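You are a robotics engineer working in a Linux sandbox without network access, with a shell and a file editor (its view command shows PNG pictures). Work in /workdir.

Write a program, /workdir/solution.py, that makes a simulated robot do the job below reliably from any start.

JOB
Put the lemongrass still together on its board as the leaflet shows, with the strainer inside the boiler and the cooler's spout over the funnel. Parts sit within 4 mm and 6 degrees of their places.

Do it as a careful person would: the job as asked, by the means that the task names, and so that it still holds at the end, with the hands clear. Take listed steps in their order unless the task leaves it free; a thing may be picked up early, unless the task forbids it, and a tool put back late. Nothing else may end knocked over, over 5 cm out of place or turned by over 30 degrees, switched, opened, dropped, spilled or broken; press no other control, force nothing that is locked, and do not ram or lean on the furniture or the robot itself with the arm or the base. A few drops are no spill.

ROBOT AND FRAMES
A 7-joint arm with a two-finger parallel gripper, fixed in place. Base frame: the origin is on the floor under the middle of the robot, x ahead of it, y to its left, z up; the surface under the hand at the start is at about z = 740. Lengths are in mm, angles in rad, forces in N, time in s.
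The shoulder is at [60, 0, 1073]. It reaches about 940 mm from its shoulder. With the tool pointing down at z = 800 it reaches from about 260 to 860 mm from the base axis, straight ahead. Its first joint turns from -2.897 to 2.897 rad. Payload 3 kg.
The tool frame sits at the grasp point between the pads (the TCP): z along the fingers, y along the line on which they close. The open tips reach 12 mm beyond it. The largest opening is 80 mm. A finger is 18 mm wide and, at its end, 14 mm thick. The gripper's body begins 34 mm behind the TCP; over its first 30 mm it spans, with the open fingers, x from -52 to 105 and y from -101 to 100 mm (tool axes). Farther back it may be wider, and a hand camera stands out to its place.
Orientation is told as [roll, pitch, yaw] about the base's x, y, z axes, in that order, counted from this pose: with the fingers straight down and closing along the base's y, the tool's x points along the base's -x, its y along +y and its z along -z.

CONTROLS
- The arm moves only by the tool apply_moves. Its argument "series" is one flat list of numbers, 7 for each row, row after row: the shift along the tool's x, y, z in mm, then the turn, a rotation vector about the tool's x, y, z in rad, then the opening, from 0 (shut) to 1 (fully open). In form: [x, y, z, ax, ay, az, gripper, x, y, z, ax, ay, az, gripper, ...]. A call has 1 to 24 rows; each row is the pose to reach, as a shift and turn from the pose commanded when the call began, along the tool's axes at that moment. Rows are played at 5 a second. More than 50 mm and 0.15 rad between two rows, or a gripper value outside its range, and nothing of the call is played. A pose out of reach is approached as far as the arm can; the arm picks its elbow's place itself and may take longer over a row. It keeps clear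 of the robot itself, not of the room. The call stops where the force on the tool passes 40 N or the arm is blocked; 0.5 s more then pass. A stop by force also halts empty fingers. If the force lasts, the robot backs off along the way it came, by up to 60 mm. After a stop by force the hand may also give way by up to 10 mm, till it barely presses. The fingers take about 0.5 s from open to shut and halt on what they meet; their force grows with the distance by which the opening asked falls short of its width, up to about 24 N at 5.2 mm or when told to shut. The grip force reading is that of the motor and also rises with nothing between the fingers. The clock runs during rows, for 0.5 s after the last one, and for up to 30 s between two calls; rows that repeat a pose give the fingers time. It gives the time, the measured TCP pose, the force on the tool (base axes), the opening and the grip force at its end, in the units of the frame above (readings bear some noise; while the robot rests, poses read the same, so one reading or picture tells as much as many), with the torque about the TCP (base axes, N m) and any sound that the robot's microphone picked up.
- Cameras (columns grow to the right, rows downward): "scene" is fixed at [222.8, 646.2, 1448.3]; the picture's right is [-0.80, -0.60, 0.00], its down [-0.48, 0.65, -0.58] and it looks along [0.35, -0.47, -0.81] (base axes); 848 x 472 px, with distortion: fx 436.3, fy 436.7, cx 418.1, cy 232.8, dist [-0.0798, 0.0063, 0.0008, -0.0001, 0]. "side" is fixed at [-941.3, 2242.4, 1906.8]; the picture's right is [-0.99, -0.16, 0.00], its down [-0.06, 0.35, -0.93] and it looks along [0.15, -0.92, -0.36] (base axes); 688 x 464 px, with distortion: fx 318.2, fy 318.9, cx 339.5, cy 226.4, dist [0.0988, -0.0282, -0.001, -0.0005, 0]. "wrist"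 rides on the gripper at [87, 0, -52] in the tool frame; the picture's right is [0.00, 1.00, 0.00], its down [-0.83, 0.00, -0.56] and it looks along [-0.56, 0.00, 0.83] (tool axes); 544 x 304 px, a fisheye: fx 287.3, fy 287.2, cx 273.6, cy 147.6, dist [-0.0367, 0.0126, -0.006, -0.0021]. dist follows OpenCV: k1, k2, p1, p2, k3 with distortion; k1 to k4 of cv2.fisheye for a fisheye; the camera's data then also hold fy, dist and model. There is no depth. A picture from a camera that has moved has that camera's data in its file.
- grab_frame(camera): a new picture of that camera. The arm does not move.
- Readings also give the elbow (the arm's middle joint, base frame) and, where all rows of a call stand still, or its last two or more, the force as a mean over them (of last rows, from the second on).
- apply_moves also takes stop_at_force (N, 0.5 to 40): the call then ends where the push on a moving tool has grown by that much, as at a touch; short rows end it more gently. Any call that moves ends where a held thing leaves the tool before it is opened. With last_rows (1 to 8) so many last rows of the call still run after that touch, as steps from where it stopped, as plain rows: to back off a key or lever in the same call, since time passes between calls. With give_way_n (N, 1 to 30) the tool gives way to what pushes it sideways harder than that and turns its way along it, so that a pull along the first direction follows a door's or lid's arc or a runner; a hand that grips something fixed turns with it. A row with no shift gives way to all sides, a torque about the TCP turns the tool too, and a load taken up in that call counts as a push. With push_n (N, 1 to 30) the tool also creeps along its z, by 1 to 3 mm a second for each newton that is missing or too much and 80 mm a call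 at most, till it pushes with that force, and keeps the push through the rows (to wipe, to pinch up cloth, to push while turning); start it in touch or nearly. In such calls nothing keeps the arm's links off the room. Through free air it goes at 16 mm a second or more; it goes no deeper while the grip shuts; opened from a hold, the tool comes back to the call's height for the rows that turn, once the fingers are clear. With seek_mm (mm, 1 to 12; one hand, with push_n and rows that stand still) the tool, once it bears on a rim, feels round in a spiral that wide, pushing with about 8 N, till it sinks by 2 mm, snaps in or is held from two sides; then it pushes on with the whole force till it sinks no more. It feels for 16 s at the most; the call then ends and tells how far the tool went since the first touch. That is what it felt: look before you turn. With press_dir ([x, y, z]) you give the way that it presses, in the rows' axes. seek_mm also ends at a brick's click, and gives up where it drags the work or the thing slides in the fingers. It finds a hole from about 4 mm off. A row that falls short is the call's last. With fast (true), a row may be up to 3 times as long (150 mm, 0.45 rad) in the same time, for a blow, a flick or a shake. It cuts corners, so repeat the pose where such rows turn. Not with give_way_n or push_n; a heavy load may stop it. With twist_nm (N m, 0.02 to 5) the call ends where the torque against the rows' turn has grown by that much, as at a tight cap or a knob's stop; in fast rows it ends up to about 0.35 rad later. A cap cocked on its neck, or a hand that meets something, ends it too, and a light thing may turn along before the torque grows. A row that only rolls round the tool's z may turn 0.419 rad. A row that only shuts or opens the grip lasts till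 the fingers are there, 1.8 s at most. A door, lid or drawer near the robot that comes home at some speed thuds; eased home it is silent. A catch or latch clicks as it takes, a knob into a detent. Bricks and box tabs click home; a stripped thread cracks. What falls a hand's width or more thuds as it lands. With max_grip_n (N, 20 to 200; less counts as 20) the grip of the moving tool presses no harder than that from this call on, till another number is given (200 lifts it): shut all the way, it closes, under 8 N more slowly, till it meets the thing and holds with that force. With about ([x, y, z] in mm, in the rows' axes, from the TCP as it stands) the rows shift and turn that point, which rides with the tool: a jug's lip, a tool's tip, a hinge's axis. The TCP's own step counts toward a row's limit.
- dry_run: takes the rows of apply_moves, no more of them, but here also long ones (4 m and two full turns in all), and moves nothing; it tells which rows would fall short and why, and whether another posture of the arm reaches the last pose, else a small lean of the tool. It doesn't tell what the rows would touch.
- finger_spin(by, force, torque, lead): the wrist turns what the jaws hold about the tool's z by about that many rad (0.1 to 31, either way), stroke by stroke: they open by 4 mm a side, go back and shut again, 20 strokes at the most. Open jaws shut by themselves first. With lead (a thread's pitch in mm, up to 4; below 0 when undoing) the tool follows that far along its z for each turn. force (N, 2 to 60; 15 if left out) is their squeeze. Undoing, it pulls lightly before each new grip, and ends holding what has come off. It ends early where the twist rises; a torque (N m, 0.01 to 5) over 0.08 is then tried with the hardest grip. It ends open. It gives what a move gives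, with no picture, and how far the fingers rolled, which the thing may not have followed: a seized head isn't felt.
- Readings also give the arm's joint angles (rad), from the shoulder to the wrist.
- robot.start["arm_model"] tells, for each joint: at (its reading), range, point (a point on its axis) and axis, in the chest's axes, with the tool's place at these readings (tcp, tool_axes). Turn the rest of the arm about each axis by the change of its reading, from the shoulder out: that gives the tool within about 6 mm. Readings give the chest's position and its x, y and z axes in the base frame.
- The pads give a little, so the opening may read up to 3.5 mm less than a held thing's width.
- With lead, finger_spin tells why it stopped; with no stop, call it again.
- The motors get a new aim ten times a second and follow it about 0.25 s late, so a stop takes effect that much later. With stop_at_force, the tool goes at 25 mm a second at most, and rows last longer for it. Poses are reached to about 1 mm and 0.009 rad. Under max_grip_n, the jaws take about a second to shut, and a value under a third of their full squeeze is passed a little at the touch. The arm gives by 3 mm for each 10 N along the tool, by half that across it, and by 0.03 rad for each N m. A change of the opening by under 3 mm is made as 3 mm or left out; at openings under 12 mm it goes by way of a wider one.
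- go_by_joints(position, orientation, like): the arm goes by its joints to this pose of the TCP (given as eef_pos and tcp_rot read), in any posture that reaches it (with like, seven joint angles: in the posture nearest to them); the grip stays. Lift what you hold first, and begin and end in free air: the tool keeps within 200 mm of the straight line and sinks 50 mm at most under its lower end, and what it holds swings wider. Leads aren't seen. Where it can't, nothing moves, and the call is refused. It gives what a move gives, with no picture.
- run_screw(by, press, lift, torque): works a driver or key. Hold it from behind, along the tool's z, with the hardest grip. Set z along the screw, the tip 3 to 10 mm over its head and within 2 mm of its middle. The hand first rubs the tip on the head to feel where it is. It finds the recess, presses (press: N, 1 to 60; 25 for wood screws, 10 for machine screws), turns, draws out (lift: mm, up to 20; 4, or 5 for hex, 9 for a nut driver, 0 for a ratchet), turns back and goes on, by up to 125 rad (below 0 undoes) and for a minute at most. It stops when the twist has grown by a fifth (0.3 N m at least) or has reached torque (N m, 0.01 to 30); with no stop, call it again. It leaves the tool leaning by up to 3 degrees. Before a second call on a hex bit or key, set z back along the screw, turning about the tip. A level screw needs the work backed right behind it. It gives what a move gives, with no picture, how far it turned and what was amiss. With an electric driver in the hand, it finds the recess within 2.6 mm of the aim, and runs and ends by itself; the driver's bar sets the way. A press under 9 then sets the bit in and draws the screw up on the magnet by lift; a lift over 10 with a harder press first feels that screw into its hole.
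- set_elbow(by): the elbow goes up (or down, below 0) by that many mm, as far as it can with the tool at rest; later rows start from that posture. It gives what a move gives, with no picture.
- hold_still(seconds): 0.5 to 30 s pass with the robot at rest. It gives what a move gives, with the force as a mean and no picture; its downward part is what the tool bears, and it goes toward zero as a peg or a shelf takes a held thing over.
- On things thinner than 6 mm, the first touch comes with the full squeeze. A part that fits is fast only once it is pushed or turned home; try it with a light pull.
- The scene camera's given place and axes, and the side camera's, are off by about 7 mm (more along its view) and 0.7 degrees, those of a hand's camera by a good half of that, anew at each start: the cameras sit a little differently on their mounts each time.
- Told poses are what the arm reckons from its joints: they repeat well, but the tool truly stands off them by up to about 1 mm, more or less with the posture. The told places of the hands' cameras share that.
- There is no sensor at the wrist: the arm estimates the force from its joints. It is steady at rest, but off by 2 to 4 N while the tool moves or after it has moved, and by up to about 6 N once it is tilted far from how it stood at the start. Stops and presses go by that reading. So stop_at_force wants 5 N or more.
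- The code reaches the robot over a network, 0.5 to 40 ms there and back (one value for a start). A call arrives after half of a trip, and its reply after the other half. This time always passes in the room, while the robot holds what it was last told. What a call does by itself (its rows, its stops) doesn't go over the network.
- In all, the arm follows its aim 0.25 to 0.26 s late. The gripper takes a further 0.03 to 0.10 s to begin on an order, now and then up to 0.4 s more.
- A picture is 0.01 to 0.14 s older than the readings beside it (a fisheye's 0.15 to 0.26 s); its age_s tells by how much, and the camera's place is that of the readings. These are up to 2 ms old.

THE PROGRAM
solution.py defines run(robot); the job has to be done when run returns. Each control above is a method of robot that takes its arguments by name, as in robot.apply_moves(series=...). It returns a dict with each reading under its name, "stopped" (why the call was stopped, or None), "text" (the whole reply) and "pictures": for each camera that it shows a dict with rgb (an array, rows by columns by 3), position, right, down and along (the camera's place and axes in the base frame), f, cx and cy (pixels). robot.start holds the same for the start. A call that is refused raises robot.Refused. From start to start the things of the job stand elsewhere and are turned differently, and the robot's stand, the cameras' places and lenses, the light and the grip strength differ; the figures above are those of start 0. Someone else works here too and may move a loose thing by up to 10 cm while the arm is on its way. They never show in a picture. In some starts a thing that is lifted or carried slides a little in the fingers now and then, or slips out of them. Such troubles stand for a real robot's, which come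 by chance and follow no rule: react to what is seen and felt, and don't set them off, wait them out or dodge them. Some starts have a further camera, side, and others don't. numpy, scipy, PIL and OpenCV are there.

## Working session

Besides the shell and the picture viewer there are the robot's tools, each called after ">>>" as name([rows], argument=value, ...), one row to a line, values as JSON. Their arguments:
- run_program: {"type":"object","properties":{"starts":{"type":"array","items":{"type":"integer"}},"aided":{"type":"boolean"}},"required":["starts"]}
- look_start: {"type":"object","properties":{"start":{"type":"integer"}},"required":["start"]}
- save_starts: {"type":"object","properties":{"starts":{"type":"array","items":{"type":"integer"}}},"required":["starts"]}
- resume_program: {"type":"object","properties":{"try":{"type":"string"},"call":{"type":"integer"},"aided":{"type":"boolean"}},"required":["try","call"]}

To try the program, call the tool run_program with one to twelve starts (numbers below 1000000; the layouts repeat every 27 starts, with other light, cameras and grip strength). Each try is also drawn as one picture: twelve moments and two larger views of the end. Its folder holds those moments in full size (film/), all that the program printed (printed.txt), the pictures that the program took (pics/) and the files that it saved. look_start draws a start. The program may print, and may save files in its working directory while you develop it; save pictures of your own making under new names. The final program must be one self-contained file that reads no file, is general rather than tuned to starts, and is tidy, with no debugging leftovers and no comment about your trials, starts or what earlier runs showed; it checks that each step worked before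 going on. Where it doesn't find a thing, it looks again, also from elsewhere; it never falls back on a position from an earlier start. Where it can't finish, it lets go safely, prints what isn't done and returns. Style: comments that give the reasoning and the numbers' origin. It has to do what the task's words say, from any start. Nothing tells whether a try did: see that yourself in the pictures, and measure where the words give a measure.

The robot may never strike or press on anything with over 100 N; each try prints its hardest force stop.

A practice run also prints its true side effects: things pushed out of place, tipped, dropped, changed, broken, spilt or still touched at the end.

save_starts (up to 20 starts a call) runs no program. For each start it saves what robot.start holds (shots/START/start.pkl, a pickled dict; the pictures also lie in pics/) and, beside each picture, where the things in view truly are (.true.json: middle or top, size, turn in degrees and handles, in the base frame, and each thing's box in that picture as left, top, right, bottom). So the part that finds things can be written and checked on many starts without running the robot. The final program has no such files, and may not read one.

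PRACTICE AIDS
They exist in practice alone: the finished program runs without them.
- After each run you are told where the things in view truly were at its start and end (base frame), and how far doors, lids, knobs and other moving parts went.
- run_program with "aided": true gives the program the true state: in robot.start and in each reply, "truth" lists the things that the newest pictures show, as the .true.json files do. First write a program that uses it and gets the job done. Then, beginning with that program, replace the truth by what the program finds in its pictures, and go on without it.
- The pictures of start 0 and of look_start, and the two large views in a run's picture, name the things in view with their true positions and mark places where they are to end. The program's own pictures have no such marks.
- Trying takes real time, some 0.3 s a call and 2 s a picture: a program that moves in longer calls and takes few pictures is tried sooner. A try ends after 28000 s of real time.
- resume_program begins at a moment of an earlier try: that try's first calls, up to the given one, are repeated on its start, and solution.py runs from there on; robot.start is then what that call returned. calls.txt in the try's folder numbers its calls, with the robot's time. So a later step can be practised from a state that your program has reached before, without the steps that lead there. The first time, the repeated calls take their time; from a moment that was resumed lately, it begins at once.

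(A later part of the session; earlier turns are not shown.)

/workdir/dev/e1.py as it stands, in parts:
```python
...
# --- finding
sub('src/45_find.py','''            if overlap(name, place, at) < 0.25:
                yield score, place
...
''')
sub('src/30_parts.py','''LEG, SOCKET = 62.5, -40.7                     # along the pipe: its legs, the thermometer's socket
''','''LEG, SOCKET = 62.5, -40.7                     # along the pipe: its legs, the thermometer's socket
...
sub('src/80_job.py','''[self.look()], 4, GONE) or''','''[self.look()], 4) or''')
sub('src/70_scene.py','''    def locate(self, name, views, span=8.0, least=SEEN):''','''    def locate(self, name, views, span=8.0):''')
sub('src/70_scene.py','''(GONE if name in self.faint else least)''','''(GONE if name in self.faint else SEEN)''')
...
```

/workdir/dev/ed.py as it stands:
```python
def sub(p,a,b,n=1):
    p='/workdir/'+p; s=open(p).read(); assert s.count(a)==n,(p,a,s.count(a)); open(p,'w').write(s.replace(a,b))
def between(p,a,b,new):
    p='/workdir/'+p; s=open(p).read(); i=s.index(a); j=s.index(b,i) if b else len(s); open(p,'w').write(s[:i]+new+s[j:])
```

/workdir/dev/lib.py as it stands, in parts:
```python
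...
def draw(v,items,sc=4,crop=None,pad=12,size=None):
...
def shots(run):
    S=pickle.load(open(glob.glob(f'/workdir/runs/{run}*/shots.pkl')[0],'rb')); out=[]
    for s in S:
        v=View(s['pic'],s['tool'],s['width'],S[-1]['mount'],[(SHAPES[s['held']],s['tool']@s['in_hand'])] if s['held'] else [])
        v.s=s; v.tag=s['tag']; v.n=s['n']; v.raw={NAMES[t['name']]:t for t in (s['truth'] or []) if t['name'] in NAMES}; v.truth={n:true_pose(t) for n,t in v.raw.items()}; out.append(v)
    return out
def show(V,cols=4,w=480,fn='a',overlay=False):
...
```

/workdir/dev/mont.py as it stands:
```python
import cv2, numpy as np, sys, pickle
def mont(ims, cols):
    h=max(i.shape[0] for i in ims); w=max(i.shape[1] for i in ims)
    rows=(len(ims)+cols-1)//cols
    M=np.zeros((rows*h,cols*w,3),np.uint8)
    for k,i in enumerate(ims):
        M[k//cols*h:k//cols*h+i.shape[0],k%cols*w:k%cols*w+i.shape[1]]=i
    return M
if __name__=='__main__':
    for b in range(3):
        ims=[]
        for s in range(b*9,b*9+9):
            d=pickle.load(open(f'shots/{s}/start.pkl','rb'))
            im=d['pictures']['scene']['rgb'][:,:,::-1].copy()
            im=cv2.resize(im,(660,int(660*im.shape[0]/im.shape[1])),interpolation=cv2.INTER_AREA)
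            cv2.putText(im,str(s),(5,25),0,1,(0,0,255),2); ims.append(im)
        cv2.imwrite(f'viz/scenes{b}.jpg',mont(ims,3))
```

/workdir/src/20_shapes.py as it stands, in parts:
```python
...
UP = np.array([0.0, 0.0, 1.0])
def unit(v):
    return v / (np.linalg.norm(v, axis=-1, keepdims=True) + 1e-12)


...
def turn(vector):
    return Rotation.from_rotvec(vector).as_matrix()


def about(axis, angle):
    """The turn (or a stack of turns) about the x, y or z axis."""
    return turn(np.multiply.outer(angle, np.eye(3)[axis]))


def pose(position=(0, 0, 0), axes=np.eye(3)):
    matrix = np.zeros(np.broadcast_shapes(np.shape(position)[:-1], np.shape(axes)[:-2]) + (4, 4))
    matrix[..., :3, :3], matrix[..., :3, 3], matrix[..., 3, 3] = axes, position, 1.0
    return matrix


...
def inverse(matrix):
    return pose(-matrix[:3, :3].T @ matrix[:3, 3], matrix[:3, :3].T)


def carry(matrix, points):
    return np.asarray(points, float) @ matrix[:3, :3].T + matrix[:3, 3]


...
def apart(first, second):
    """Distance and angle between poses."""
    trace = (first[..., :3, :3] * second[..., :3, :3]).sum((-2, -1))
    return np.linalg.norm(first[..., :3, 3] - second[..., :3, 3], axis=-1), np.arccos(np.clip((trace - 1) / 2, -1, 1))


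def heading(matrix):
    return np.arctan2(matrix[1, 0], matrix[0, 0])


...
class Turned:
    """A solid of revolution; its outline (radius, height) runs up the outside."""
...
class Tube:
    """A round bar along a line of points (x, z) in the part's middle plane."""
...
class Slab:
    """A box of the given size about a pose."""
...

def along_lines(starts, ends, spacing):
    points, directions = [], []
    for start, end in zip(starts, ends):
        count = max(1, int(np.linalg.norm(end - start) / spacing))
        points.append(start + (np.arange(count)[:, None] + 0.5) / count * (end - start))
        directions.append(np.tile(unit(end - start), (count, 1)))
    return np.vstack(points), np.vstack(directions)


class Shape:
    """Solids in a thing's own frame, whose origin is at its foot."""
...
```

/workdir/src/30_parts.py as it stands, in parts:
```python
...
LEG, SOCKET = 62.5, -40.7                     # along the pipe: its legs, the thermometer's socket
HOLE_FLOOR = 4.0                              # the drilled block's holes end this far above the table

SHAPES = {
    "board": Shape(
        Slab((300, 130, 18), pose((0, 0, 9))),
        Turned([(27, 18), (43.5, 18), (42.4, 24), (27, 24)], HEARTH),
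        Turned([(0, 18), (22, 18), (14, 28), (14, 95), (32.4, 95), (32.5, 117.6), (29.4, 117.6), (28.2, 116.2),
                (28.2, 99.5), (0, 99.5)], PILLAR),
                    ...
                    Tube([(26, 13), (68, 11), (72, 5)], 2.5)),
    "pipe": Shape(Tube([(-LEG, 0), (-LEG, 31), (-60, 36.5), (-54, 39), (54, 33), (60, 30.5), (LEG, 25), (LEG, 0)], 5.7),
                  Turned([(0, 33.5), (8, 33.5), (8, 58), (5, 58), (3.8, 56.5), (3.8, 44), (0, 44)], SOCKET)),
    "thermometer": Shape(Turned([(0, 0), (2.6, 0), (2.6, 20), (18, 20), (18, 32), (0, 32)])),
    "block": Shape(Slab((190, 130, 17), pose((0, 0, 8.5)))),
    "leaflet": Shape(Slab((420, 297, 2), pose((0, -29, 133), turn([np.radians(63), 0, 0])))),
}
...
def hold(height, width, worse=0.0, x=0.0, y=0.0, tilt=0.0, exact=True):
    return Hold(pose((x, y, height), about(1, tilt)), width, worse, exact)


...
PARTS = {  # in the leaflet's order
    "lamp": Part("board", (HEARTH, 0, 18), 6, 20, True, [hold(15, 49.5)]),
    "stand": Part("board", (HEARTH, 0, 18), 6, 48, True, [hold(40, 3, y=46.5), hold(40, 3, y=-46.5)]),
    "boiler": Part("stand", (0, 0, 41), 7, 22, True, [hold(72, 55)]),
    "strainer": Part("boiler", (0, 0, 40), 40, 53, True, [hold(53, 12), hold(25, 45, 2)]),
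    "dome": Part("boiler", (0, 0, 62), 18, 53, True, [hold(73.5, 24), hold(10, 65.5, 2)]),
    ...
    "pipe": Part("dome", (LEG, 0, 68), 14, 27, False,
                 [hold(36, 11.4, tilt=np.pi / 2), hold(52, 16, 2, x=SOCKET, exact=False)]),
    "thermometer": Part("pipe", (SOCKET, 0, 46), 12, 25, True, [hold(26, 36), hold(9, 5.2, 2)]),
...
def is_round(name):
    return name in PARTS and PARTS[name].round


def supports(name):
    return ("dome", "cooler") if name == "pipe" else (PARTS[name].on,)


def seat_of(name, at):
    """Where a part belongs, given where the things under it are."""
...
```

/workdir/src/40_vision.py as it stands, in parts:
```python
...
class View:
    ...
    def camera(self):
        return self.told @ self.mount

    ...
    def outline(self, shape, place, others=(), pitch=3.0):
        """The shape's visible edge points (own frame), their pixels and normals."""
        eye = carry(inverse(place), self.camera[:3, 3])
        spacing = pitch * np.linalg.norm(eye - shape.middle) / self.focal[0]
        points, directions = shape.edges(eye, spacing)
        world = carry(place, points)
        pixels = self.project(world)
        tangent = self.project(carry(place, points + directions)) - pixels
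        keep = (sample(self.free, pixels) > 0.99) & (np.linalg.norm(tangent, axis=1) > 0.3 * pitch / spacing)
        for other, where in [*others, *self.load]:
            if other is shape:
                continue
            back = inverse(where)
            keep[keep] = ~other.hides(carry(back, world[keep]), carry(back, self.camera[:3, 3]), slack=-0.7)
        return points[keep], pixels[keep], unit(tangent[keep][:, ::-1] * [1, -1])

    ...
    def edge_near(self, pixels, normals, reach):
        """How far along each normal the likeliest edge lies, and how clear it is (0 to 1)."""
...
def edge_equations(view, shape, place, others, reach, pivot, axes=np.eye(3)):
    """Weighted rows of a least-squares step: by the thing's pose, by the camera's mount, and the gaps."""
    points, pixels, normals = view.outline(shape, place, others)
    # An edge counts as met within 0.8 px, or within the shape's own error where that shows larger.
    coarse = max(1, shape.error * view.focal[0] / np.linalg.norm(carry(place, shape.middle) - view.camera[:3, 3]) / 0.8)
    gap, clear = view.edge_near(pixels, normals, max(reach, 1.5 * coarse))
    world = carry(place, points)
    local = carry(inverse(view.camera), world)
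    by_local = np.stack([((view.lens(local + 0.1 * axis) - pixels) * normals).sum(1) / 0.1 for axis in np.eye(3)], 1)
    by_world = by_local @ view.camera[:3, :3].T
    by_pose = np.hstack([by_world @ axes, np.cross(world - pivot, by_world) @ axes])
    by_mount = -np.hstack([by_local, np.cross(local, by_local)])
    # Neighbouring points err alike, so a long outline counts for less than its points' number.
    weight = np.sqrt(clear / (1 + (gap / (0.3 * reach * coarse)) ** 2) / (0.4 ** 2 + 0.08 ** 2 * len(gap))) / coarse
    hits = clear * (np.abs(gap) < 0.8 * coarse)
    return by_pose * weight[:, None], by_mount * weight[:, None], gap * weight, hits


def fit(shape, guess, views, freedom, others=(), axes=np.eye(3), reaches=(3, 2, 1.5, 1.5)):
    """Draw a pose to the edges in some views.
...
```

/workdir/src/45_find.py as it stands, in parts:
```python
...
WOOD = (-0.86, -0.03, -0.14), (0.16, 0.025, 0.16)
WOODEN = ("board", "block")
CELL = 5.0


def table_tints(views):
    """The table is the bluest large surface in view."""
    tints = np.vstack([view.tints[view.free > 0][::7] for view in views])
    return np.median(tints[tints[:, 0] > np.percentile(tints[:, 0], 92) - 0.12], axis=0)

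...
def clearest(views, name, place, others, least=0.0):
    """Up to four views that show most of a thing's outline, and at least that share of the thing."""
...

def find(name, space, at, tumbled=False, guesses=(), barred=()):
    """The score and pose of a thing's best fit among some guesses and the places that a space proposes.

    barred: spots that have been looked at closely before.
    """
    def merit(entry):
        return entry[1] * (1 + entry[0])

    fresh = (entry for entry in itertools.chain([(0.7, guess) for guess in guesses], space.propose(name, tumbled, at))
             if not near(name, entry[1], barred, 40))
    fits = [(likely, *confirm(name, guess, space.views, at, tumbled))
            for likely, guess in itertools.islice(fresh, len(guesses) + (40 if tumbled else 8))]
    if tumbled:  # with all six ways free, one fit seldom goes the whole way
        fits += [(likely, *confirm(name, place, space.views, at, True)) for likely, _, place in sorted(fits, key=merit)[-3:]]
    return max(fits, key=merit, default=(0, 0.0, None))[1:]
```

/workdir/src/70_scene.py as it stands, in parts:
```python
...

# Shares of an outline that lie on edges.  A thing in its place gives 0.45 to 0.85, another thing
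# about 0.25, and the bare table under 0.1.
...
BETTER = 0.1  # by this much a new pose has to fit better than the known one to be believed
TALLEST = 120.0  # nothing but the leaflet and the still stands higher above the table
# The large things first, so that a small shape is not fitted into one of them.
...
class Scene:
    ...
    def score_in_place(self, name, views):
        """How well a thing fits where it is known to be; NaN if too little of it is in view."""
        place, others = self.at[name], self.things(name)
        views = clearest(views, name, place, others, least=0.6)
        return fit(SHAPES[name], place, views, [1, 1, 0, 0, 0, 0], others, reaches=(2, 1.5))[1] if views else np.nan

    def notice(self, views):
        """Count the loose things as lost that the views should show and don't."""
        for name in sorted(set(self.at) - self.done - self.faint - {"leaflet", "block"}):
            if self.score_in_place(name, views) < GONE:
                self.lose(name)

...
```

```bash
cd /workdir/dev; cat > e.py <<'EOF'
from ed import *
sub('src/20_shapes.py','''def along_lines(starts, ends, spacing):''','''class Backing(Slab):
    """Room that is taken up, though no edges of it show."""

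    def edges(self, eye, spacing):
        return np.zeros((2, 0, 3))


def along_lines(starts, ends, spacing):''')
sub('src/30_parts.py','''HOLE_FLOOR = 4.0                              # the drilled block's holes end this far above the table
''','''HOLE_FLOOR = 4.0                              # the drilled block's holes end this far above the table
HOLES = {"pipe": (0, 40), "thermometer": (40, -35), "funnel": (-40, -35)}  # where on the block they are
SHEET = pose((0, -29, 133), about(0, np.radians(63)))  # the leaflet leans back on a prop
''')
sub('src/30_parts.py','''Shape(Slab((420, 297, 2), pose((0, -29, 133), turn([np.radians(63), 0, 0])))),''','''Shape(Slab((420, 297, 2), SHEET), Backing((410, 290, 180), SHEET @ pose((0, 0, -92)))),''')
sub('src/45_find.py','''def find(name, space, at, tumbled=False, guesses=(), barred=()):''','''def in_holes(name, at):
    """The poses in which a part could stand in the drilled block, whose outline is the same turned round."""
    if name not in HOLES or "block" not in at:
        return []
    ways = HALF_TURNS[:1 if is_round(name) else 2]
    return [at["block"] @ block @ pose((*HOLES[name], HOLE_FLOOR)) @ way for block in HALF_TURNS for way in ways]


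def in_place(name, place, views, at, least=0.0):
    """The score and pose of a fit that may hardly move; NaN if too little of the thing is in view."""
    others = [(SHAPES[other], at[other]) for other in at]
    views = clearest(views, name, place, others, least)
    return fit(SHAPES[name], place, views, [1, 1, 0, 0, 0, 0], others, reaches=(3, 2, 1.5))[::-1] if views else (np.nan, place)


def find(name, space, at, tumbled=False, guesses=(), barred=()):''')
sub('src/45_find.py','''    if tumbled:  # with all six''','''    # Copper and brass hardly stand out against the block's wood, so its holes are tried as they are.
    fits += [(0.7, *found) for place in in_holes(name, at) if (found := in_place(name, place, space.views, at))[0] > SURE]
    if tumbled:  # with all six''')
sub('src/45_find.py','''WOODEN = ("board", "block")
CELL = 5.0
''','''WOODEN = ("board", "block")
CELL = 5.0
HALF_TURNS = pose(axes=about(2, np.array([0, np.pi])))
# Shares of an outline that lie on edges.  A thing in its place gives 0.45 to 0.85, another thing
# about 0.25, and the bare table under 0.1.
GONE, SEEN, SURE = 0.14, 0.3, 0.42
BETTER = 0.1  # by this much a new pose has to fit better than the known one to be believed
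''')
between('src/70_scene.py','# Shares of an outline','TALLEST = ','')
between('src/70_scene.py','''        """How well a thing fits where it is known to be; NaN''','    def notice','''        return in_place(name, self.at[name], views, self.others(name), least=0.6)[0]

''')
EOF
python3 e.py; cat > t_sup.py <<'EOF'
from lib import *
import collections
R=collections.defaultdict(list)
for d in sorted(glob.glob('/workdir/runs/02[2-5]*')):
    run=os.path.basename(d)
    if not os.path.exists(d+'/shots.pkl'): continue
    V=shots(run)
    for i,v in enumerate(V):
        h=v.s['held']; at=v.s['at']
        if not h or not all(o in at for o in supports(h)) or not all(o in v.truth for o in supports(h)): continue
        p=v.tool@v.s['in_hand']; seat=seat_of(h,at)
        dd=(p-seat)[:3,3]
        if np.hypot(*dd[:2])>6 or abs(dd[2]-PARTS[h].rise)>8: continue
        for o in supports(h):
            if v.raw[o]['tilt']>3 or apart(at[o],v.truth[o])[0]>10: continue
            others=[(SHAPES[n],q) for n,q in at.items() if n!=o]
            pl,s=fit(SHAPES[o],at[o],[v],[1,1,0,0,0,0 if is_round(o) else 0.02],others)
            pt=PARTS[h].seat if h!='pipe' else (0,0,0)
            e0=(carry(at[o],pt)-carry(v.truth[o] if o!='stand' else v.truth[o],pt))[:2] if not is_round(o) or h=='pipe' else (at[o]-v.truth[o])[:2,3]
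            e1=(carry(pl,pt)-carry(v.truth[o],pt))[:2] if not is_round(o) else (pl-v.truth[o])[:2,3]
            if is_round(o): e0=(at[o]-v.truth[o])[:2,3]
            R[h,o].append((s,np.linalg.norm(e0),np.linalg.norm(e1),len(v.outline(SHAPES[o],at[o],others)[0]),run,v.n))
for k,r in R.items():
    a=np.array([x[:4] for x in r]); print(k,len(r),'score min %.2f med %.2f'%(a[:,0].min(),np.median(a[:,0])),'e0 %.1f/%.1f e1 %.1f/%.1f'%(a[:,1].mean(),a[:,1].max(),a[:,2].mean(),a[:,2].max()),'pts %d/%d'%(a[:,3].min(),np.median(a[:,3])),[(x[4][1:3]+x[4][9:],x[5],round(x[0],2),round(x[1],1),round(x[2],1)) for x in r if x[0]<0.31][:7])
EOF
python3 t_sup.py | sed 's/np.float[0-9]*//g'
```

```text
('lamp', 'board') 21 score min 0.31 med 0.53 e0 0.7/1.6 e1 0.9/2.0 pts 334/375 [('239', 55, (0.31), (0.1), (0.7))]
('stand', 'board') 22 score min 0.24 med 0.50 e0 1.0/1.8 e1 1.1/2.6 pts 215/323 [('2526', 81, (0.24), (1.4), (1.4))]
('boiler', 'stand') 23 score min 0.17 med 0.50 e0 0.8/2.1 e1 0.9/1.7 pts 64/98 [('2212', 167, (0.17), (1.4), (0.9)), ('2315', 134, (0.24), (1.3), (1.1))]
('strainer', 'boiler') 22 score min 0.46 med 0.66 e0 0.8/1.6 e1 0.8/1.8 pts 409/432 []
('dome', 'boiler') 22 score min 0.16 med 0.62 e0 0.9/2.2 e1 0.9/1.7 pts 51/250 [('227', 192, (0.16), (0.3), (1.2))]
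('bottle', 'board') 23 score min 0.19 med 0.35 e0 1.2/2.7 e1 1.2/2.4 pts 269/293 [('220', 175, (0.23), (2.7), (2.1)), ('2212', 284, (0.19), (0.4), (0.4)), ('229', 164, (0.26), (1.4), (1.1)), ('239', 163, (0.27), (1.4), (1.5)), ('2521', 201, (0.29), (1.1), (1.0)), ('2524', 160, (0.31), (0.7), (1.1)), ('2525', 208, (0.19), (1.1), (0.9))]
('funnel', 'bottle') 18 score min 0.33 med 0.65 e0 1.1/3.0 e1 1.1/2.1 pts 140/184 []
('cooler', 'board') 18 score min 0.45 med 0.66 e0 1.0/2.1 e1 0.9/1.7 pts 249/311 []
('pipe', 'dome') 18 score min 0.38 med 0.61 e0 1.1/1.9 e1 0.8/1.8 pts 67/94 []
('pipe', 'cooler') 18 score min 0.00 med 0.70 e0 0.9/2.0 e1 0.9/2.1 pts 0/174 [('220', 266, (0.0), (0.5), (0.5)), ('2518', 247, (0.0), (1.4), (1.4))]
('thermometer', 'pipe') 15 score min 0.36 med 0.68 e0 1.0/2.4 e1 1.1/2.5 pts 113/248 []
```

```bash
cd /workdir/dev; cat > t_e.py <<'EOF'
from lib import *
L=[]
for run,n in [('022_start0',175),('022_start12',284),('025_start25',208),('025_start26',81),('022_start7',192),('025_start18',247)]:
    L+=[v for v in shots(run) if v.n==n]
show(L,2,700,overlay=True)
EOF
python3 t_e.py
```

```text
(no output)
```

View /workdir/viz/a.jpg

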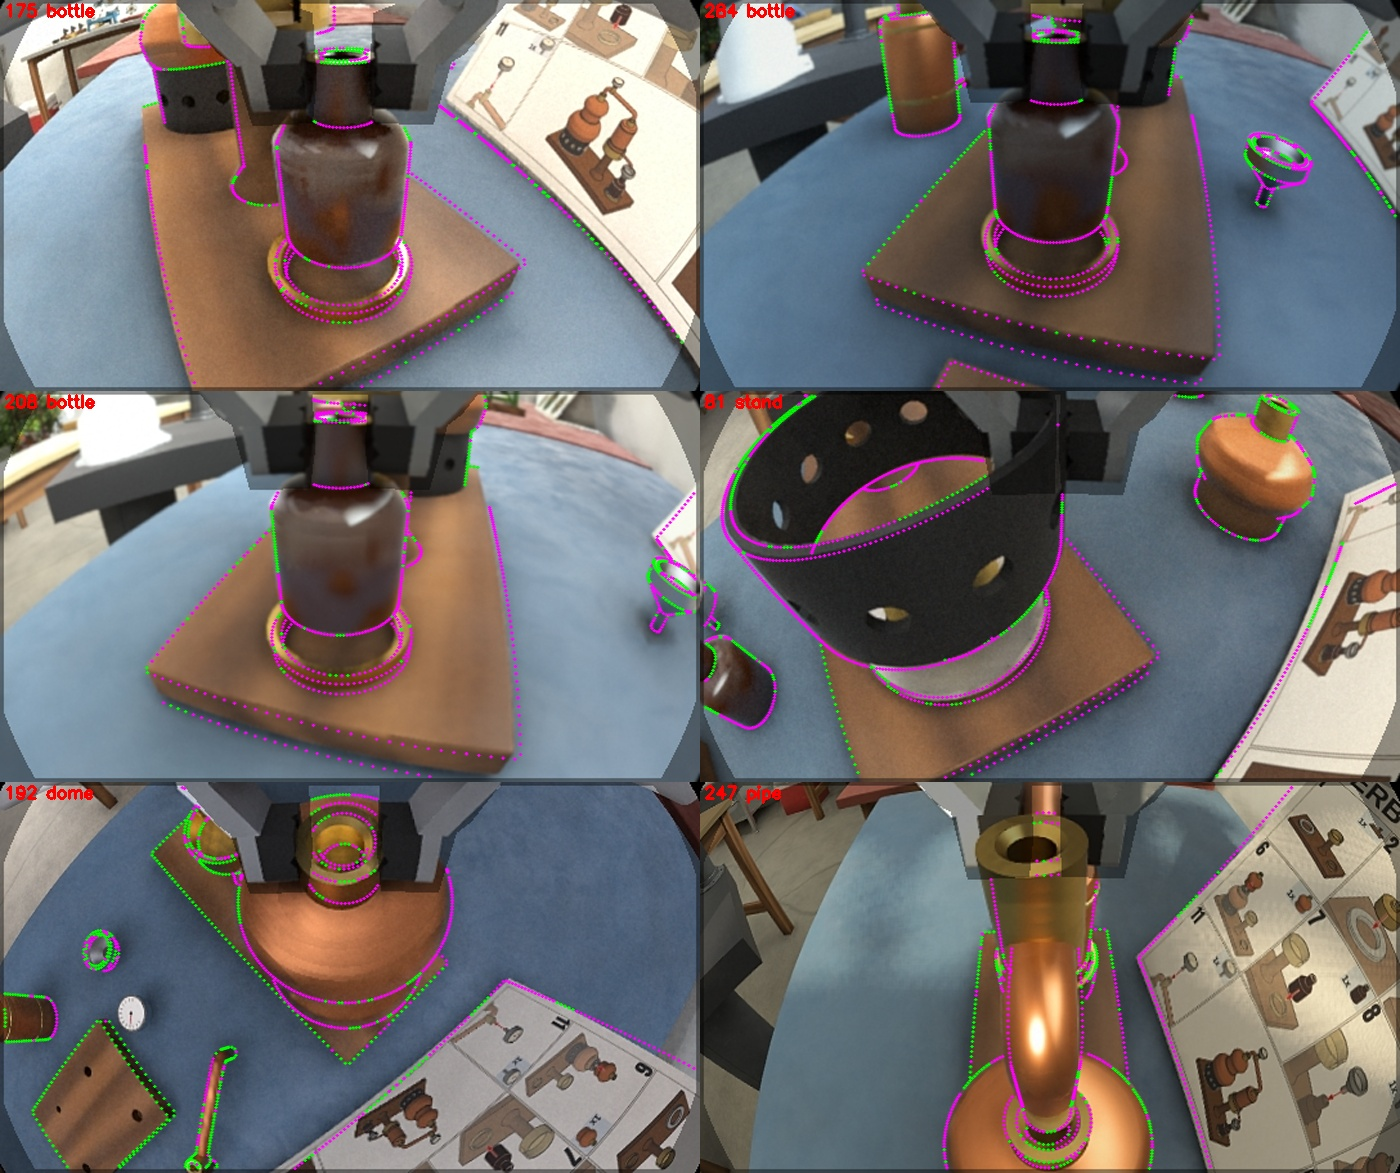

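```bash
cd /workdir/dev; cat > e.py <<'EOF'
from ed import *
between('src/40_vision.py','''    # An edge counts as met within''','''    by_local =''','''    world = carry(place, points)
    local = carry(inverse(view.camera), world)
    # An edge counts as met within 0.8 px, or within the shape's own error where that shows larger.
    coarse = np.maximum(1, shape.error * view.focal[0] / np.linalg.norm(local, axis=1) / 0.8)
    gap, clear = view.edge_near(pixels, normals, max(reach, 1.5 * coarse.max(initial=1)))
''')
EOF
python3 e.py; python3 t_sup.py | sed 's/np.float[0-9]*//g' | cut -c1-220
cd /workdir/runs; for d in 02[2-5]*; do awk -v d=$d '/^[a-z]+ call/{p=$1;n=0} /aside|back/{n=99} /lower/{n++; if(n==1){t[p]++; if($2>2.4||$2<-3)print d,p,$2}}' $d/log.txt; done | head -30
```

```text
('lamp', 'board') 21 score min 0.44 med 0.59 e0 0.7/1.6 e1 1.0/2.1 pts 334/375 []
('stand', 'board') 22 score min 0.26 med 0.49 e0 1.0/1.8 e1 1.1/2.7 pts 215/323 [('2526', 81, (0.26), (1.4), (1.3))]
('boiler', 'stand') 23 score min 0.16 med 0.51 e0 0.8/2.1 e1 0.9/1.7 pts 64/98 [('2212', 167, (0.16), (1.4), (0.9)), ('2315', 134, (0.28), (1.3), (0.9))]
('strainer', 'boiler') 22 score min 0.53 med 0.68 e0 0.8/1.6 e1 0.9/2.0 pts 409/432 []
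('dome', 'boiler') 22 score min 0.16 med 0.62 e0 0.9/2.2 e1 0.9/1.7 pts 51/250 [('227', 192, (0.16), (0.3), (1.2))]
('bottle', 'board') 23 score min 0.22 med 0.39 e0 1.2/2.7 e1 1.2/2.3 pts 269/293 [('220', 175, (0.29), (2.7), (1.7)), ('2212', 284, (0.22), (0.4), (0.4)), ('229', 164, (0.29), (1.4), (1.1)), ('239', 163, (0.29), (1.4), (
('funnel', 'bottle') 18 score min 0.36 med 0.63 e0 1.1/3.0 e1 1.1/2.1 pts 140/184 []
('cooler', 'board') 18 score min 0.45 med 0.67 e0 1.0/2.1 e1 0.9/1.8 pts 249/311 []
('pipe', 'dome') 18 score min 0.38 med 0.61 e0 1.1/1.9 e1 0.8/1.8 pts 67/94 []
('pipe', 'cooler') 18 score min 0.00 med 0.75 e0 0.9/2.0 e1 0.9/2.1 pts 0/174 [('220', 266, (0.0), (0.5), (0.5)), ('2518', 247, (0.0), (1.4), (1.4))]
('thermometer', 'pipe') 15 score min 0.36 med 0.70 e0 1.0/2.4 e1 1.1/2.5 pts 113/248 []
022_start0 lamp 3.4
022_start12 bottle 4.2
022_start3 bottle 3.6
022_start3 pipe 9.5
023_start15 bottle 4.1
023_start15 thermometer 15.2
025_start18 pipe 8.5
025_start25 bottle 5.8
025_start25 pipe 10.5awk: fatal: cannot open file `024_start9/log.txt' for reading: No such file or directory
```

```bash
cd /workdir/dev; cat > t_bias.py <<'EOF'
from lib import *
import collections
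R=collections.defaultdict(list)
ZF=float(sys.argv[1]) if sys.argv[1:] else 0
for d in sorted(glob.glob('/workdir/runs/02[2-5]*'))+sorted(glob.glob('/workdir/runs/018*')):
    run=os.path.basename(d)
    if not os.path.exists(d+'/shots.pkl'): continue
    V=shots(run)
    for i,v in enumerate(V[:-1]):
        h=v.s['held']; at=dict(v.s['at'])
        if not h or h not in v.truth or not all(o in at and o in v.truth for o in supports(h)): continue
        p=v.tool@v.s['in_hand']; seat=seat_of(h,at)
        dd=(p-seat)[:3,3]
        if np.hypot(*dd[:2])>6 or abs(dd[2]-PARTS[h].rise)>8 or v.raw[h]['tilt']>2: continue
        if any(v.raw[o]['tilt']>3 or apart(at[o],v.truth[o])[0]>10 for o in supports(h)): continue
        ih=V[i+1].s['in_hand']; T=dict(at); T.update(v.truth)
        row=[]
        for zf in (None,0,0.7):
            a=dict(at)
            for o in supports(h):
                others=[(SHAPES[n],q) for n,q in at.items() if n!=o]
                if zf is not None: a[o]=fit(SHAPES[o],at[o],[v],[1,1,zf,0,0,0 if is_round(o) else 0.02],others)[0]
            e=(seat_of(h,a)-seat_of(h,T))[:3,3]-((v.tool@ih)-T[h])[:3,3]
            fw=unit(v.tool[:3,0]*[1,1,0]); row+=[e@fw,e@np.cross(UP,fw)]
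        eh=((v.tool@ih)-T[h])[:3,3]
        R[h].append(row+[eh@fw,eh@np.cross(UP,fw)])
for k,r in R.items():
    a=np.array(r); print('%-11s'%k,len(r),' | '.join('m(%.1f %.1f) rms %.1f max %.1f'%(*a[:,j:j+2].mean(0),np.sqrt((a[:,j:j+2]**2).sum(1).mean()),np.linalg.norm(a[:,j:j+2],axis=1).max()) for j in (0,2,4,6)))
EOF
python3 t_bias.py
```

```text
lamp        26 m(0.5 0.0) rms 1.1 max 1.9 | m(-0.2 -0.3) rms 1.0 max 1.7 | m(-0.2 -0.3) rms 1.0 max 1.8 | m(-0.4 -0.1) rms 1.0 max 1.8
stand       26 m(-0.3 -0.0) rms 1.2 max 2.1 | m(-0.5 -0.2) rms 1.3 max 2.3 | m(-0.6 -0.3) rms 1.4 max 2.6 | m(0.1 0.1) rms 0.9 max 1.4
boiler      27 m(0.3 -0.1) rms 1.0 max 2.1 | m(0.5 -0.4) rms 1.1 max 1.7 | m(0.5 -0.4) rms 1.1 max 1.7 | m(-0.3 -0.1) rms 0.8 max 2.0
strainer    26 m(0.6 -0.1) rms 1.3 max 2.6 | m(0.4 -0.2) rms 0.9 max 2.0 | m(0.4 -0.2) rms 1.0 max 2.1 | m(-0.7 -0.0) rms 1.2 max 2.9
dome        26 m(0.1 -0.3) rms 1.1 max 2.0 | m(-0.0 -0.5) rms 1.1 max 2.3 | m(-0.0 -0.5) rms 1.1 max 2.3 | m(-0.0 0.2) rms 0.9 max 1.9
bottle      28 m(0.9 0.5) rms 1.5 max 3.2 | m(0.5 0.3) rms 1.2 max 2.7 | m(0.4 0.2) rms 1.1 max 2.7 | m(-0.9 -0.1) rms 1.2 max 2.0
funnel      22 m(-0.1 0.0) rms 1.3 max 3.9 | m(0.1 -0.2) rms 1.1 max 2.7 | m(0.2 -0.2) rms 1.2 max 2.9 | m(-0.2 0.0) rms 0.9 max 1.5
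cooler      22 m(-0.0 0.1) rms 1.2 max 2.3 | m(-0.2 0.0) rms 1.0 max 2.0 | m(-0.3 0.0) rms 1.0 max 2.1 | m(-0.0 -0.1) rms 0.9 max 1.8
pipe        19 m(0.6 0.3) rms 1.5 max 3.1 | m(0.3 0.0) rms 1.3 max 3.3 | m(0.3 0.0) rms 1.3 max 3.3 | m(-0.6 -0.2) rms 1.5 max 3.5
thermometer 19 m(0.7 -0.1) rms 1.4 max 2.0 | m(0.8 -0.3) rms 1.4 max 2.4 | m(0.9 -0.3) rms 1.5 max 2.5 | m(-0.9 -0.1) rms 1.3 max 2.3
```

```bash
cd /workdir/dev; cat > t_pipe.py <<'EOF'
from lib import *
for d in sorted(glob.glob('/workdir/runs/02[2-5]*')):
    run=os.path.basename(d)
    if not os.path.exists(d+'/shots.pkl'): continue
    V=shots(run)
    P=[i for i,v in enumerate(V) if v.tag=='pipe']
    if not P: continue
    i=P[0]; v=V[i]
    if 'pipe' not in v.truth or v.raw['pipe']['tilt']>2: continue
    T=v.truth['pipe']; f=lambda p,T:'(%4.1f %4.1f %4.1f %4.1f)'%(*(inverse(T)@p)[:3,3],np.degrees(heading(inverse(T)@p)))
    out=[f(V[k].s['at']['pipe'],T) for k in (i,i+1,i+2) if 'pipe' in V[k].s['at']]
    out+=[f(V[k].tool@V[k].s['in_hand'],V[k].truth['pipe']) for k in (i+3,i+5) if V[k].s['held']]
    print(run[1:3]+run[9:].ljust(3),*out,'cam x %.0f'%carry(inverse(T),v.camera[:3,3])[0])
EOF
python3 t_pipe.py
```

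```text
220   (-1.9  1.6 -0.3 -0.1) (-1.5  1.5 -0.3  1.2) (-1.2  1.1 -0.4  1.6) cam x 38
2211  (-0.5 -0.7  0.0 -0.5) (-0.4 -0.5  0.0 -0.2) (-0.3  0.1 -0.1  0.7) cam x 82
2212  (-0.6 -0.2  0.0 -0.3) (-1.6 -0.4  0.0 -0.5) (-2.2 -0.0  0.0  0.5) cam x 87
2213  (-0.9 -0.9  0.0  0.3) (-1.5 -0.9  0.0  0.4) (-2.8 -0.3 -0.1  0.4) cam x 86
2214  (-0.8 -0.8  0.0  0.1) (-0.4 -1.1  0.0 -0.3) (-0.7 -1.9  0.5 -0.3) cam x -1
223   (-0.2 -1.2  0.0  0.3) (-1.4 -1.8  0.0  0.0) (-1.1 -0.7 -0.0  1.0) (-0.3  0.1  6.7  0.5) cam x 90
227   (-0.3  0.4  0.0 -0.1) ( 0.2  0.3 -0.0 -0.2) ( 0.3  0.0 -0.3 -0.1) cam x 85
2315  (-3.8 -2.7 -2.7 -4.6) (-1.2 -2.7 -2.7 -4.1) (-1.3 -3.2 -2.9 -4.6) cam x -8
2316  (-1.0  0.9  0.0  0.3) (-0.8  0.3 -0.0  0.3) (-1.0 -0.0  0.0  0.4) cam x 108
2317  (-0.4 -0.8  0.0  0.3) (-1.3 -0.8  0.0  0.3) (-2.0  0.1 -0.1  0.3) cam x 79
2515  (-0.4  0.1  0.0  1.7) (-0.8  0.6  0.0  0.4) (-0.3  0.1  0.1 -0.7) cam x 37
2518  (-0.2  0.6  0.0  0.4) (-0.6  0.6  0.0  0.4) (-1.0  0.6  0.9  0.4) (-1.3  0.2  6.4 -0.2) cam x -84
2520  (-0.1 -0.9  0.0  0.4) (-1.6 -1.0  0.0  0.3) (-2.2 -0.6  0.2  0.4) cam x 111
2521  ( 0.0  0.2  0.0  0.2) (-0.5  0.2  0.0  0.3) (-1.2  0.7  0.7 -0.8) cam x 88
2522  (-1.1  0.6  0.0  0.1) (-0.6  1.1  0.0 -0.0) (-1.3  1.2  0.8 -1.9) cam x -87
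2524  ( 0.1  0.8  0.0 -0.3) ( 0.6  0.8  0.0 -0.3) ( 0.8  0.0 -0.2 -0.3) cam x -126
2525  (-3.1  4.5 -1.1  4.6) ( 0.2  6.2 -1.1  5.1) ( 0.7  1.9 -0.2 -1.6) ( 0.3  1.4  1.2 -1.9) cam x -128
2526  (-1.3 -0.7  0.0  0.9) (-0.4 -0.7 -0.0  0.0) ( 0.1 -0.6 -0.3  0.1) cam x 81
```

```bash
cd /workdir/dev; cat > t_e.py <<'EOF'
from lib import *
ims=[]
for run in ['022_start13','025_start20','025_start22']:
    V=shots(run)
    P=[i for i,v in enumerate(V) if v.tag=='pipe'][0]
    for v in [V[P-4],V[P-2],V[P+1]]:
        ims.append(draw(v,[(SHAPES['pipe'],V[P].s['at']['pipe'],[])],size=500))
cv2.imwrite('/workdir/viz/a.jpg',mont(ims,3))
EOF
python3 t_e.py
```

```text
(no output)
```

View /workdir/viz/a.jpg

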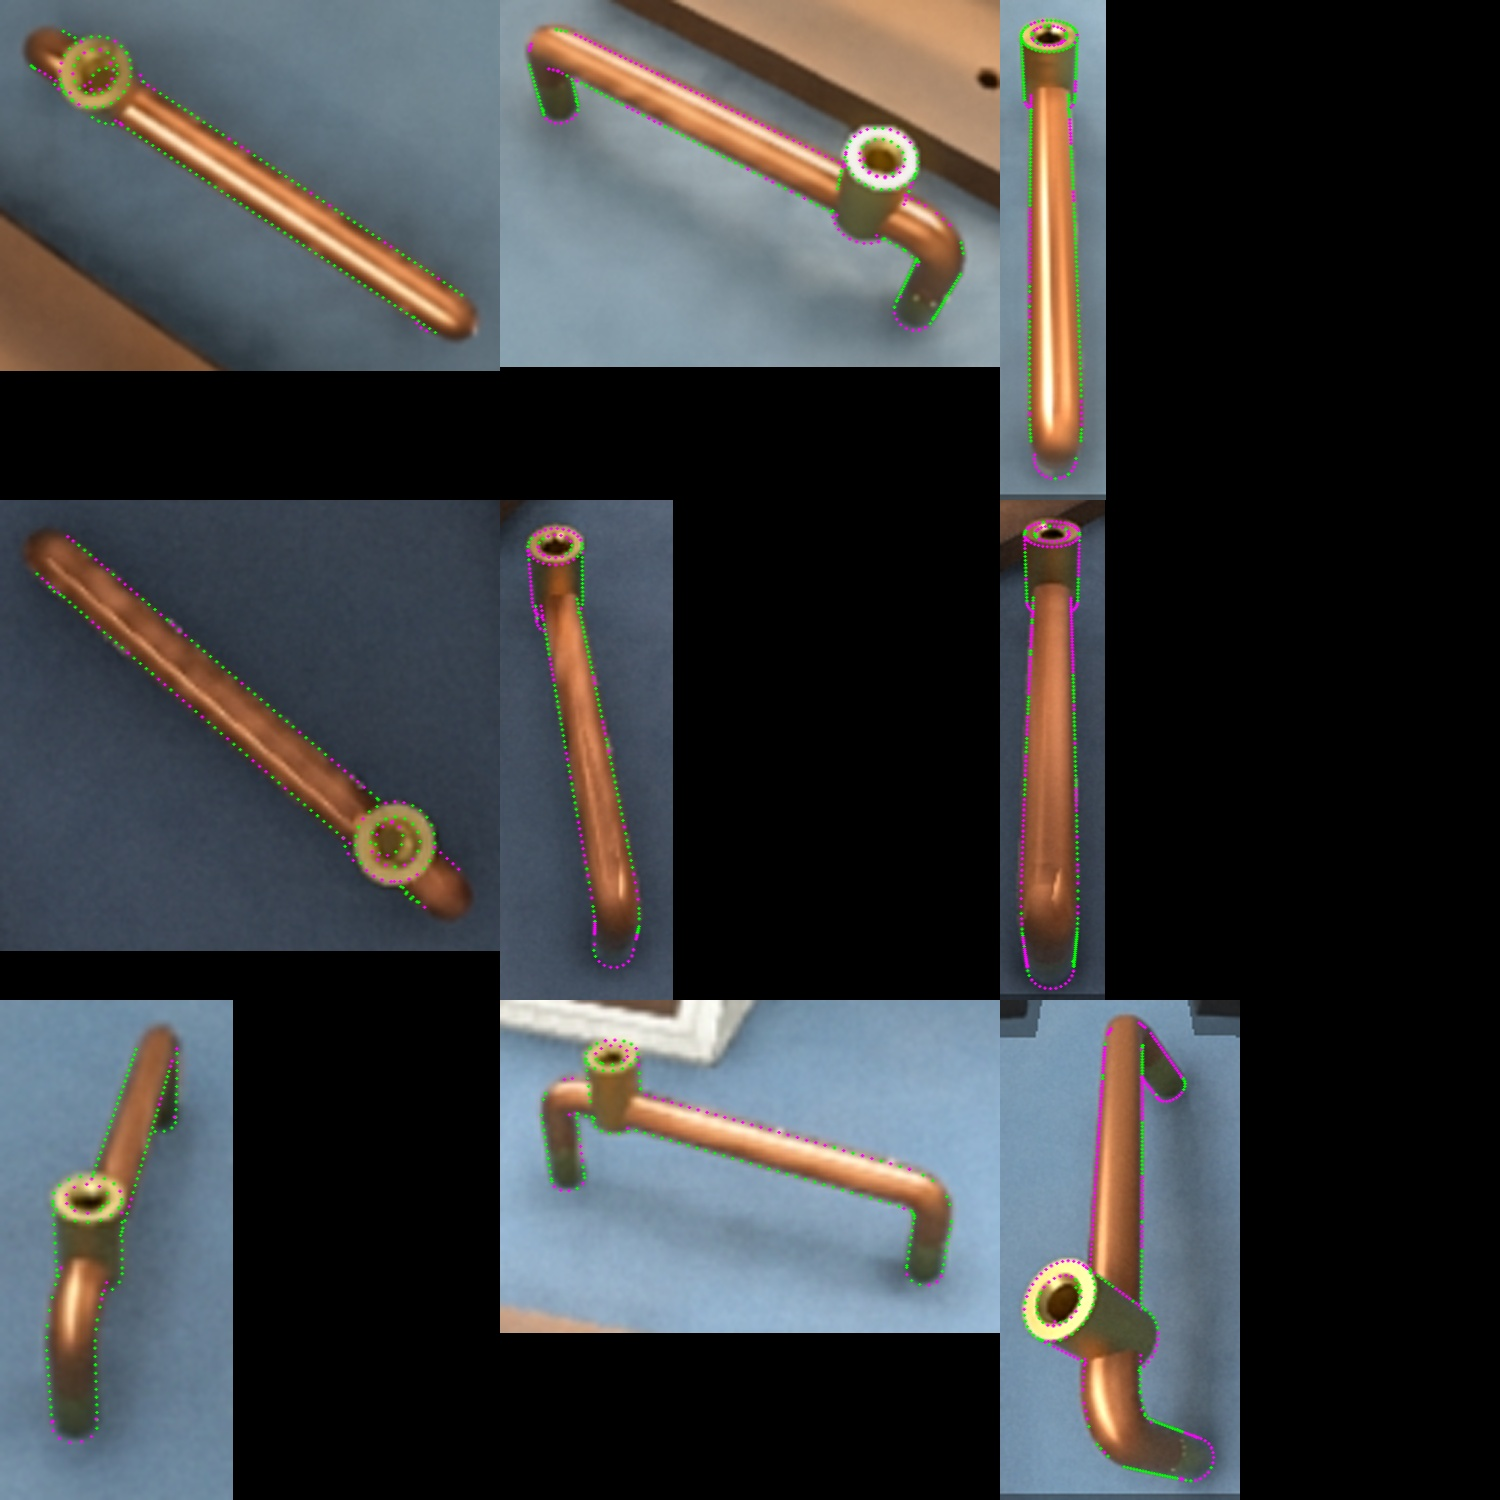

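```bash
cd /workdir/dev; cat > e.py <<'EOF'
from ed import *
between('src/20_shapes.py','''        angle = np.linspace(0, 2 * np.pi, max(8, int(2 * np.pi * self.radius''','''class Slab:''','''        points, tangents = [middles + side, middles - side], [directions, directions]
        angle = np.linspace(0, 2 * np.pi, max(8, int(2 * np.pi * self.radius / spacing)), endpoint=False)
        for k, corner in enumerate(self.line):
            bend = 0 < k < len(self.line) - 1
            if bend or corner[2] == 0:  # the outside of a bend, or an end that it stands on
                axis = unit(corner - eye) if bend else UP
                ring = turn(np.outer(angle, axis)) @ unit(np.cross(axis, (1, 0.01, 0)))
                if bend:
                    ring = ring[(ring @ (self.line[[k - 1, k + 1]] - corner).T < 0).all(1)]
                points.append(corner + self.radius * ring)
                tangents.append(np.cross(axis, ring))
        return np.vstack(points), np.vstack(tangents)


''')
EOF
python3 e.py; cat > t_pm.py <<'EOF'
from lib import *
D=[]
for d in sorted(glob.glob('/workdir/runs/02[2-5]*')):
    run=os.path.basename(d)
    if not os.path.exists(d+'/shots.pkl'): continue
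    V=shots(run)
    P=[i for i,v in enumerate(V) if v.tag=='pipe']
    if not P: continue
    i=P[0]; v=V[i]
    if 'pipe' not in v.truth or v.raw['pipe']['tilt']>2 or v.truth['pipe'][2,3]>742: continue
    D.append((V[i-4:i+1],V[i:i+2],v.truth['pipe'],v.s['at']['pipe']))
print(len(D))
def model(q):
    L,z1,z2,r,c,sx,sr,st,sb,hr=q
    return Shape(Tube([(-L,0),(-L,z1-c),(-L+.3*c,z1-.3*c),(-L+c,z1),(L-c,z2),(L-.3*c,z2-.3*c),(L,z2-c),(L,0)],r),Turned([(0,sb),(sr,sb),(sr,st),(hr,st),(3.8,st-1.5),(3.8,44),(0,44)],sx))
def ev(q,verbose=False):
    sh=model(q); tot=[];E=[];E2=[]
    for S,A,T,p in D:
        pl,_=fit(sh,p,S,[2,2,0,0,0,.03],reaches=(2,1.5))
        s=0;n=0
        for v in S:
            _,px,nm=v.outline(sh,pl,pitch=2.0); g,c=v.edge_near(px,nm,2.0); s+=(c*np.exp(-(g/0.6)**2)).sum(); n+=len(g)
        tot.append(s/n); E.append((inverse(T)@pl)[:2,3])
        if verbose:
            for v in A: pl=fit(sh,pl,[v],[1,1,0,0,0,.02])[0]
            E2.append((inverse(T)@pl)[:2,3])
    if verbose: print(np.round(q,1),'%.3f'%np.mean(tot),np.mean(E,0).round(1),np.std(E,0).round(1),np.mean(E2,0).round(1),np.std(E2,0).round(1),flush=True)
    return np.mean(tot)
q=np.array([62.5,39,33,5.7,8.3,-40.7,8,58,33.5,5]); st=np.array([.4,.4,.4,.15,1,.4,.15,.4,.6,.3])
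ev(q,True)
for it in range(3):
    for k in range(len(q)):
        e=np.eye(len(q))[k]*st[k]; a,b,c=ev(q-e),ev(q),ev(q+e)
        q=q+e*(np.clip((c-a)/(2*(2*b-a-c)),-1.5,1.5) if 2*b-a-c>0 else np.sign(c-a))
    ev(q,True)
EOF
timeout 560 python3 t_pm.py
```

```text
13
[ 62.5  39.   33.    5.7   8.3 -40.7   8.   58.   33.5   5. ] 0.491 [-0.6 -0.2] [0.3 0.7] [-0.9 -0.3] [0.6 1. ]
[ 62.5  39.6  33.6   5.7   8.1 -40.7   7.9  58.6  34.4   4.9] 0.526 [-0.5 -0.2] [0.3 0.7] [-0.4 -0.3] [0.5 0.9]
[ 62.5  40.2  34.2   5.7   8.6 -40.7   8.   58.4  34.5   4.9] 0.544 [-0.6 -0.2] [0.3 0.7] [-0.6 -0.3] [0.5 0.8]
[ 62.5  39.9  34.7   5.7   8.7 -40.6   8.   58.4  34.5   4.8] 0.550 [-0.6 -0.2] [0.3 0.7] [-0.7 -0.3] [0.5 0.8]
```

```bash
cd /workdir/dev; cat > e.py <<'EOF'
from ed import *
between('src/30_parts.py','''    "pipe": Shape(Tube(''','''    "thermometer": Shape''','''    "pipe": Shape(Tube([(-LEG, 0), (-LEG, 31.4), (-60, 37.4), (-54, 40), (54, 34.5), (60, 32), (LEG, 26), (LEG, 0)], 5.7),
                  Turned([(0, 34.5), (8, 34.5), (8, 58.4), (4.8, 58.4), (3.8, 57), (3.8, 44), (0, 44)], SOCKET)),
''')
sub('src/30_parts.py','hold(36, 11.4, tilt','hold(37.2, 11.4, tilt')
EOF
python3 e.py; cd ..; grep -v "      call\|unwind\|   hand\|locate" runs/025_start9/log.txt | cut -c1-135 | sed -n 20,62p
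```

```text
   examine 189 strainer False nan misfit 0.2 0.0 err (1.1 0.4 -0.0) tilt 0/0
   examine 189 boiler False 0.43 misfit 1.1 0.4 err (0.5 0.2 -0.1) tilt 0/0
   examine 189 stand False 0.29 misfit 3.8 1.8 err (-0.3 1.3 -3.5) tilt 2/0
   examine 189 lamp False nan misfit 1.6 0.0 err (0.7 0.9 -0.0) tilt 0/0
   seek 204 bottle 0.68 mid (653.5 140.7 764.9) true (654.0 141.0 765.0) tilt 79/79
dome call 204 t 427.7 cost 4.1 lean 0 pitch 0 width 24
   aside
   lower -0.7
   rel (292.2 -198.9 0.0) yaw 168
strainer call 226 t 468.9 cost 3.2 lean 0 pitch 0 width 12
   aside
   lower -0.2
   rel (110.6 -205.4 0.0) yaw -180
boiler call 247 t 498.6 cost 1.7 lean 0 pitch 0 width 55
   aside
   lower -0.4
   rel (383.7 -42.5 0.0) yaw 163
   study 277 stand 0.41 err (-0.2 0.6 -0.9) tilt 0/0
stand call 277 t 550.7 cost 4.6 lean 0 pitch 0 width 3
   lower -1.0
   rel (-85.6 -1.3 18.0) yaw -159
boiler call 299 t 585.5 cost 1.8 lean 0 pitch 0 width 55
   lower 0.1
   rel (-86.9 -0.9 59.0) yaw 145
strainer call 322 t 624.4 cost 2.3 lean 0 pitch 0 width 12
   lower 0.1
   rel (-86.4 -1.8 99.0) yaw 179
dome call 344 t 663.1 cost 1.2 lean 0 pitch 0 width 24
   lower 0.3
   rel (-86.4 -1.8 121.0) yaw 167
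   study 375 bottle 0.62 mid (653.5 140.9 765.0) true (654.0 141.0 765.0) tilt 78/79
bottle call 375 t 719.9 cost 10.4 lean 22 pitch 100 width 39
   aside
TROUBLE 389 there is no clear way for the arm (659.9 136.7 795.5)
   back
   lower 0.4
   rel (-161.9 -35.4 -1.0) yaw -169
   examine 431 dome True 0.57 misfit 0.3 0.0 err (-0.4 -0.5 -0.0) tilt 0/0
   examine 431 strainer False nan misfit 0.8 0.0 err (0.6 -0.3 -0.0) tilt 0/0
   examine 431 lamp False nan misfit 1.6 0.0 err (0.6 0.7 -0.0) tilt 0/0
   study 445 bottle 0.65 mid (653.2 140.2 764.8) true (653.0 141.0 765.0) tilt 79/79
bottle call 445 t 880.0 cost 12.4 lean 35 pitch 110 width 39
   aside
```

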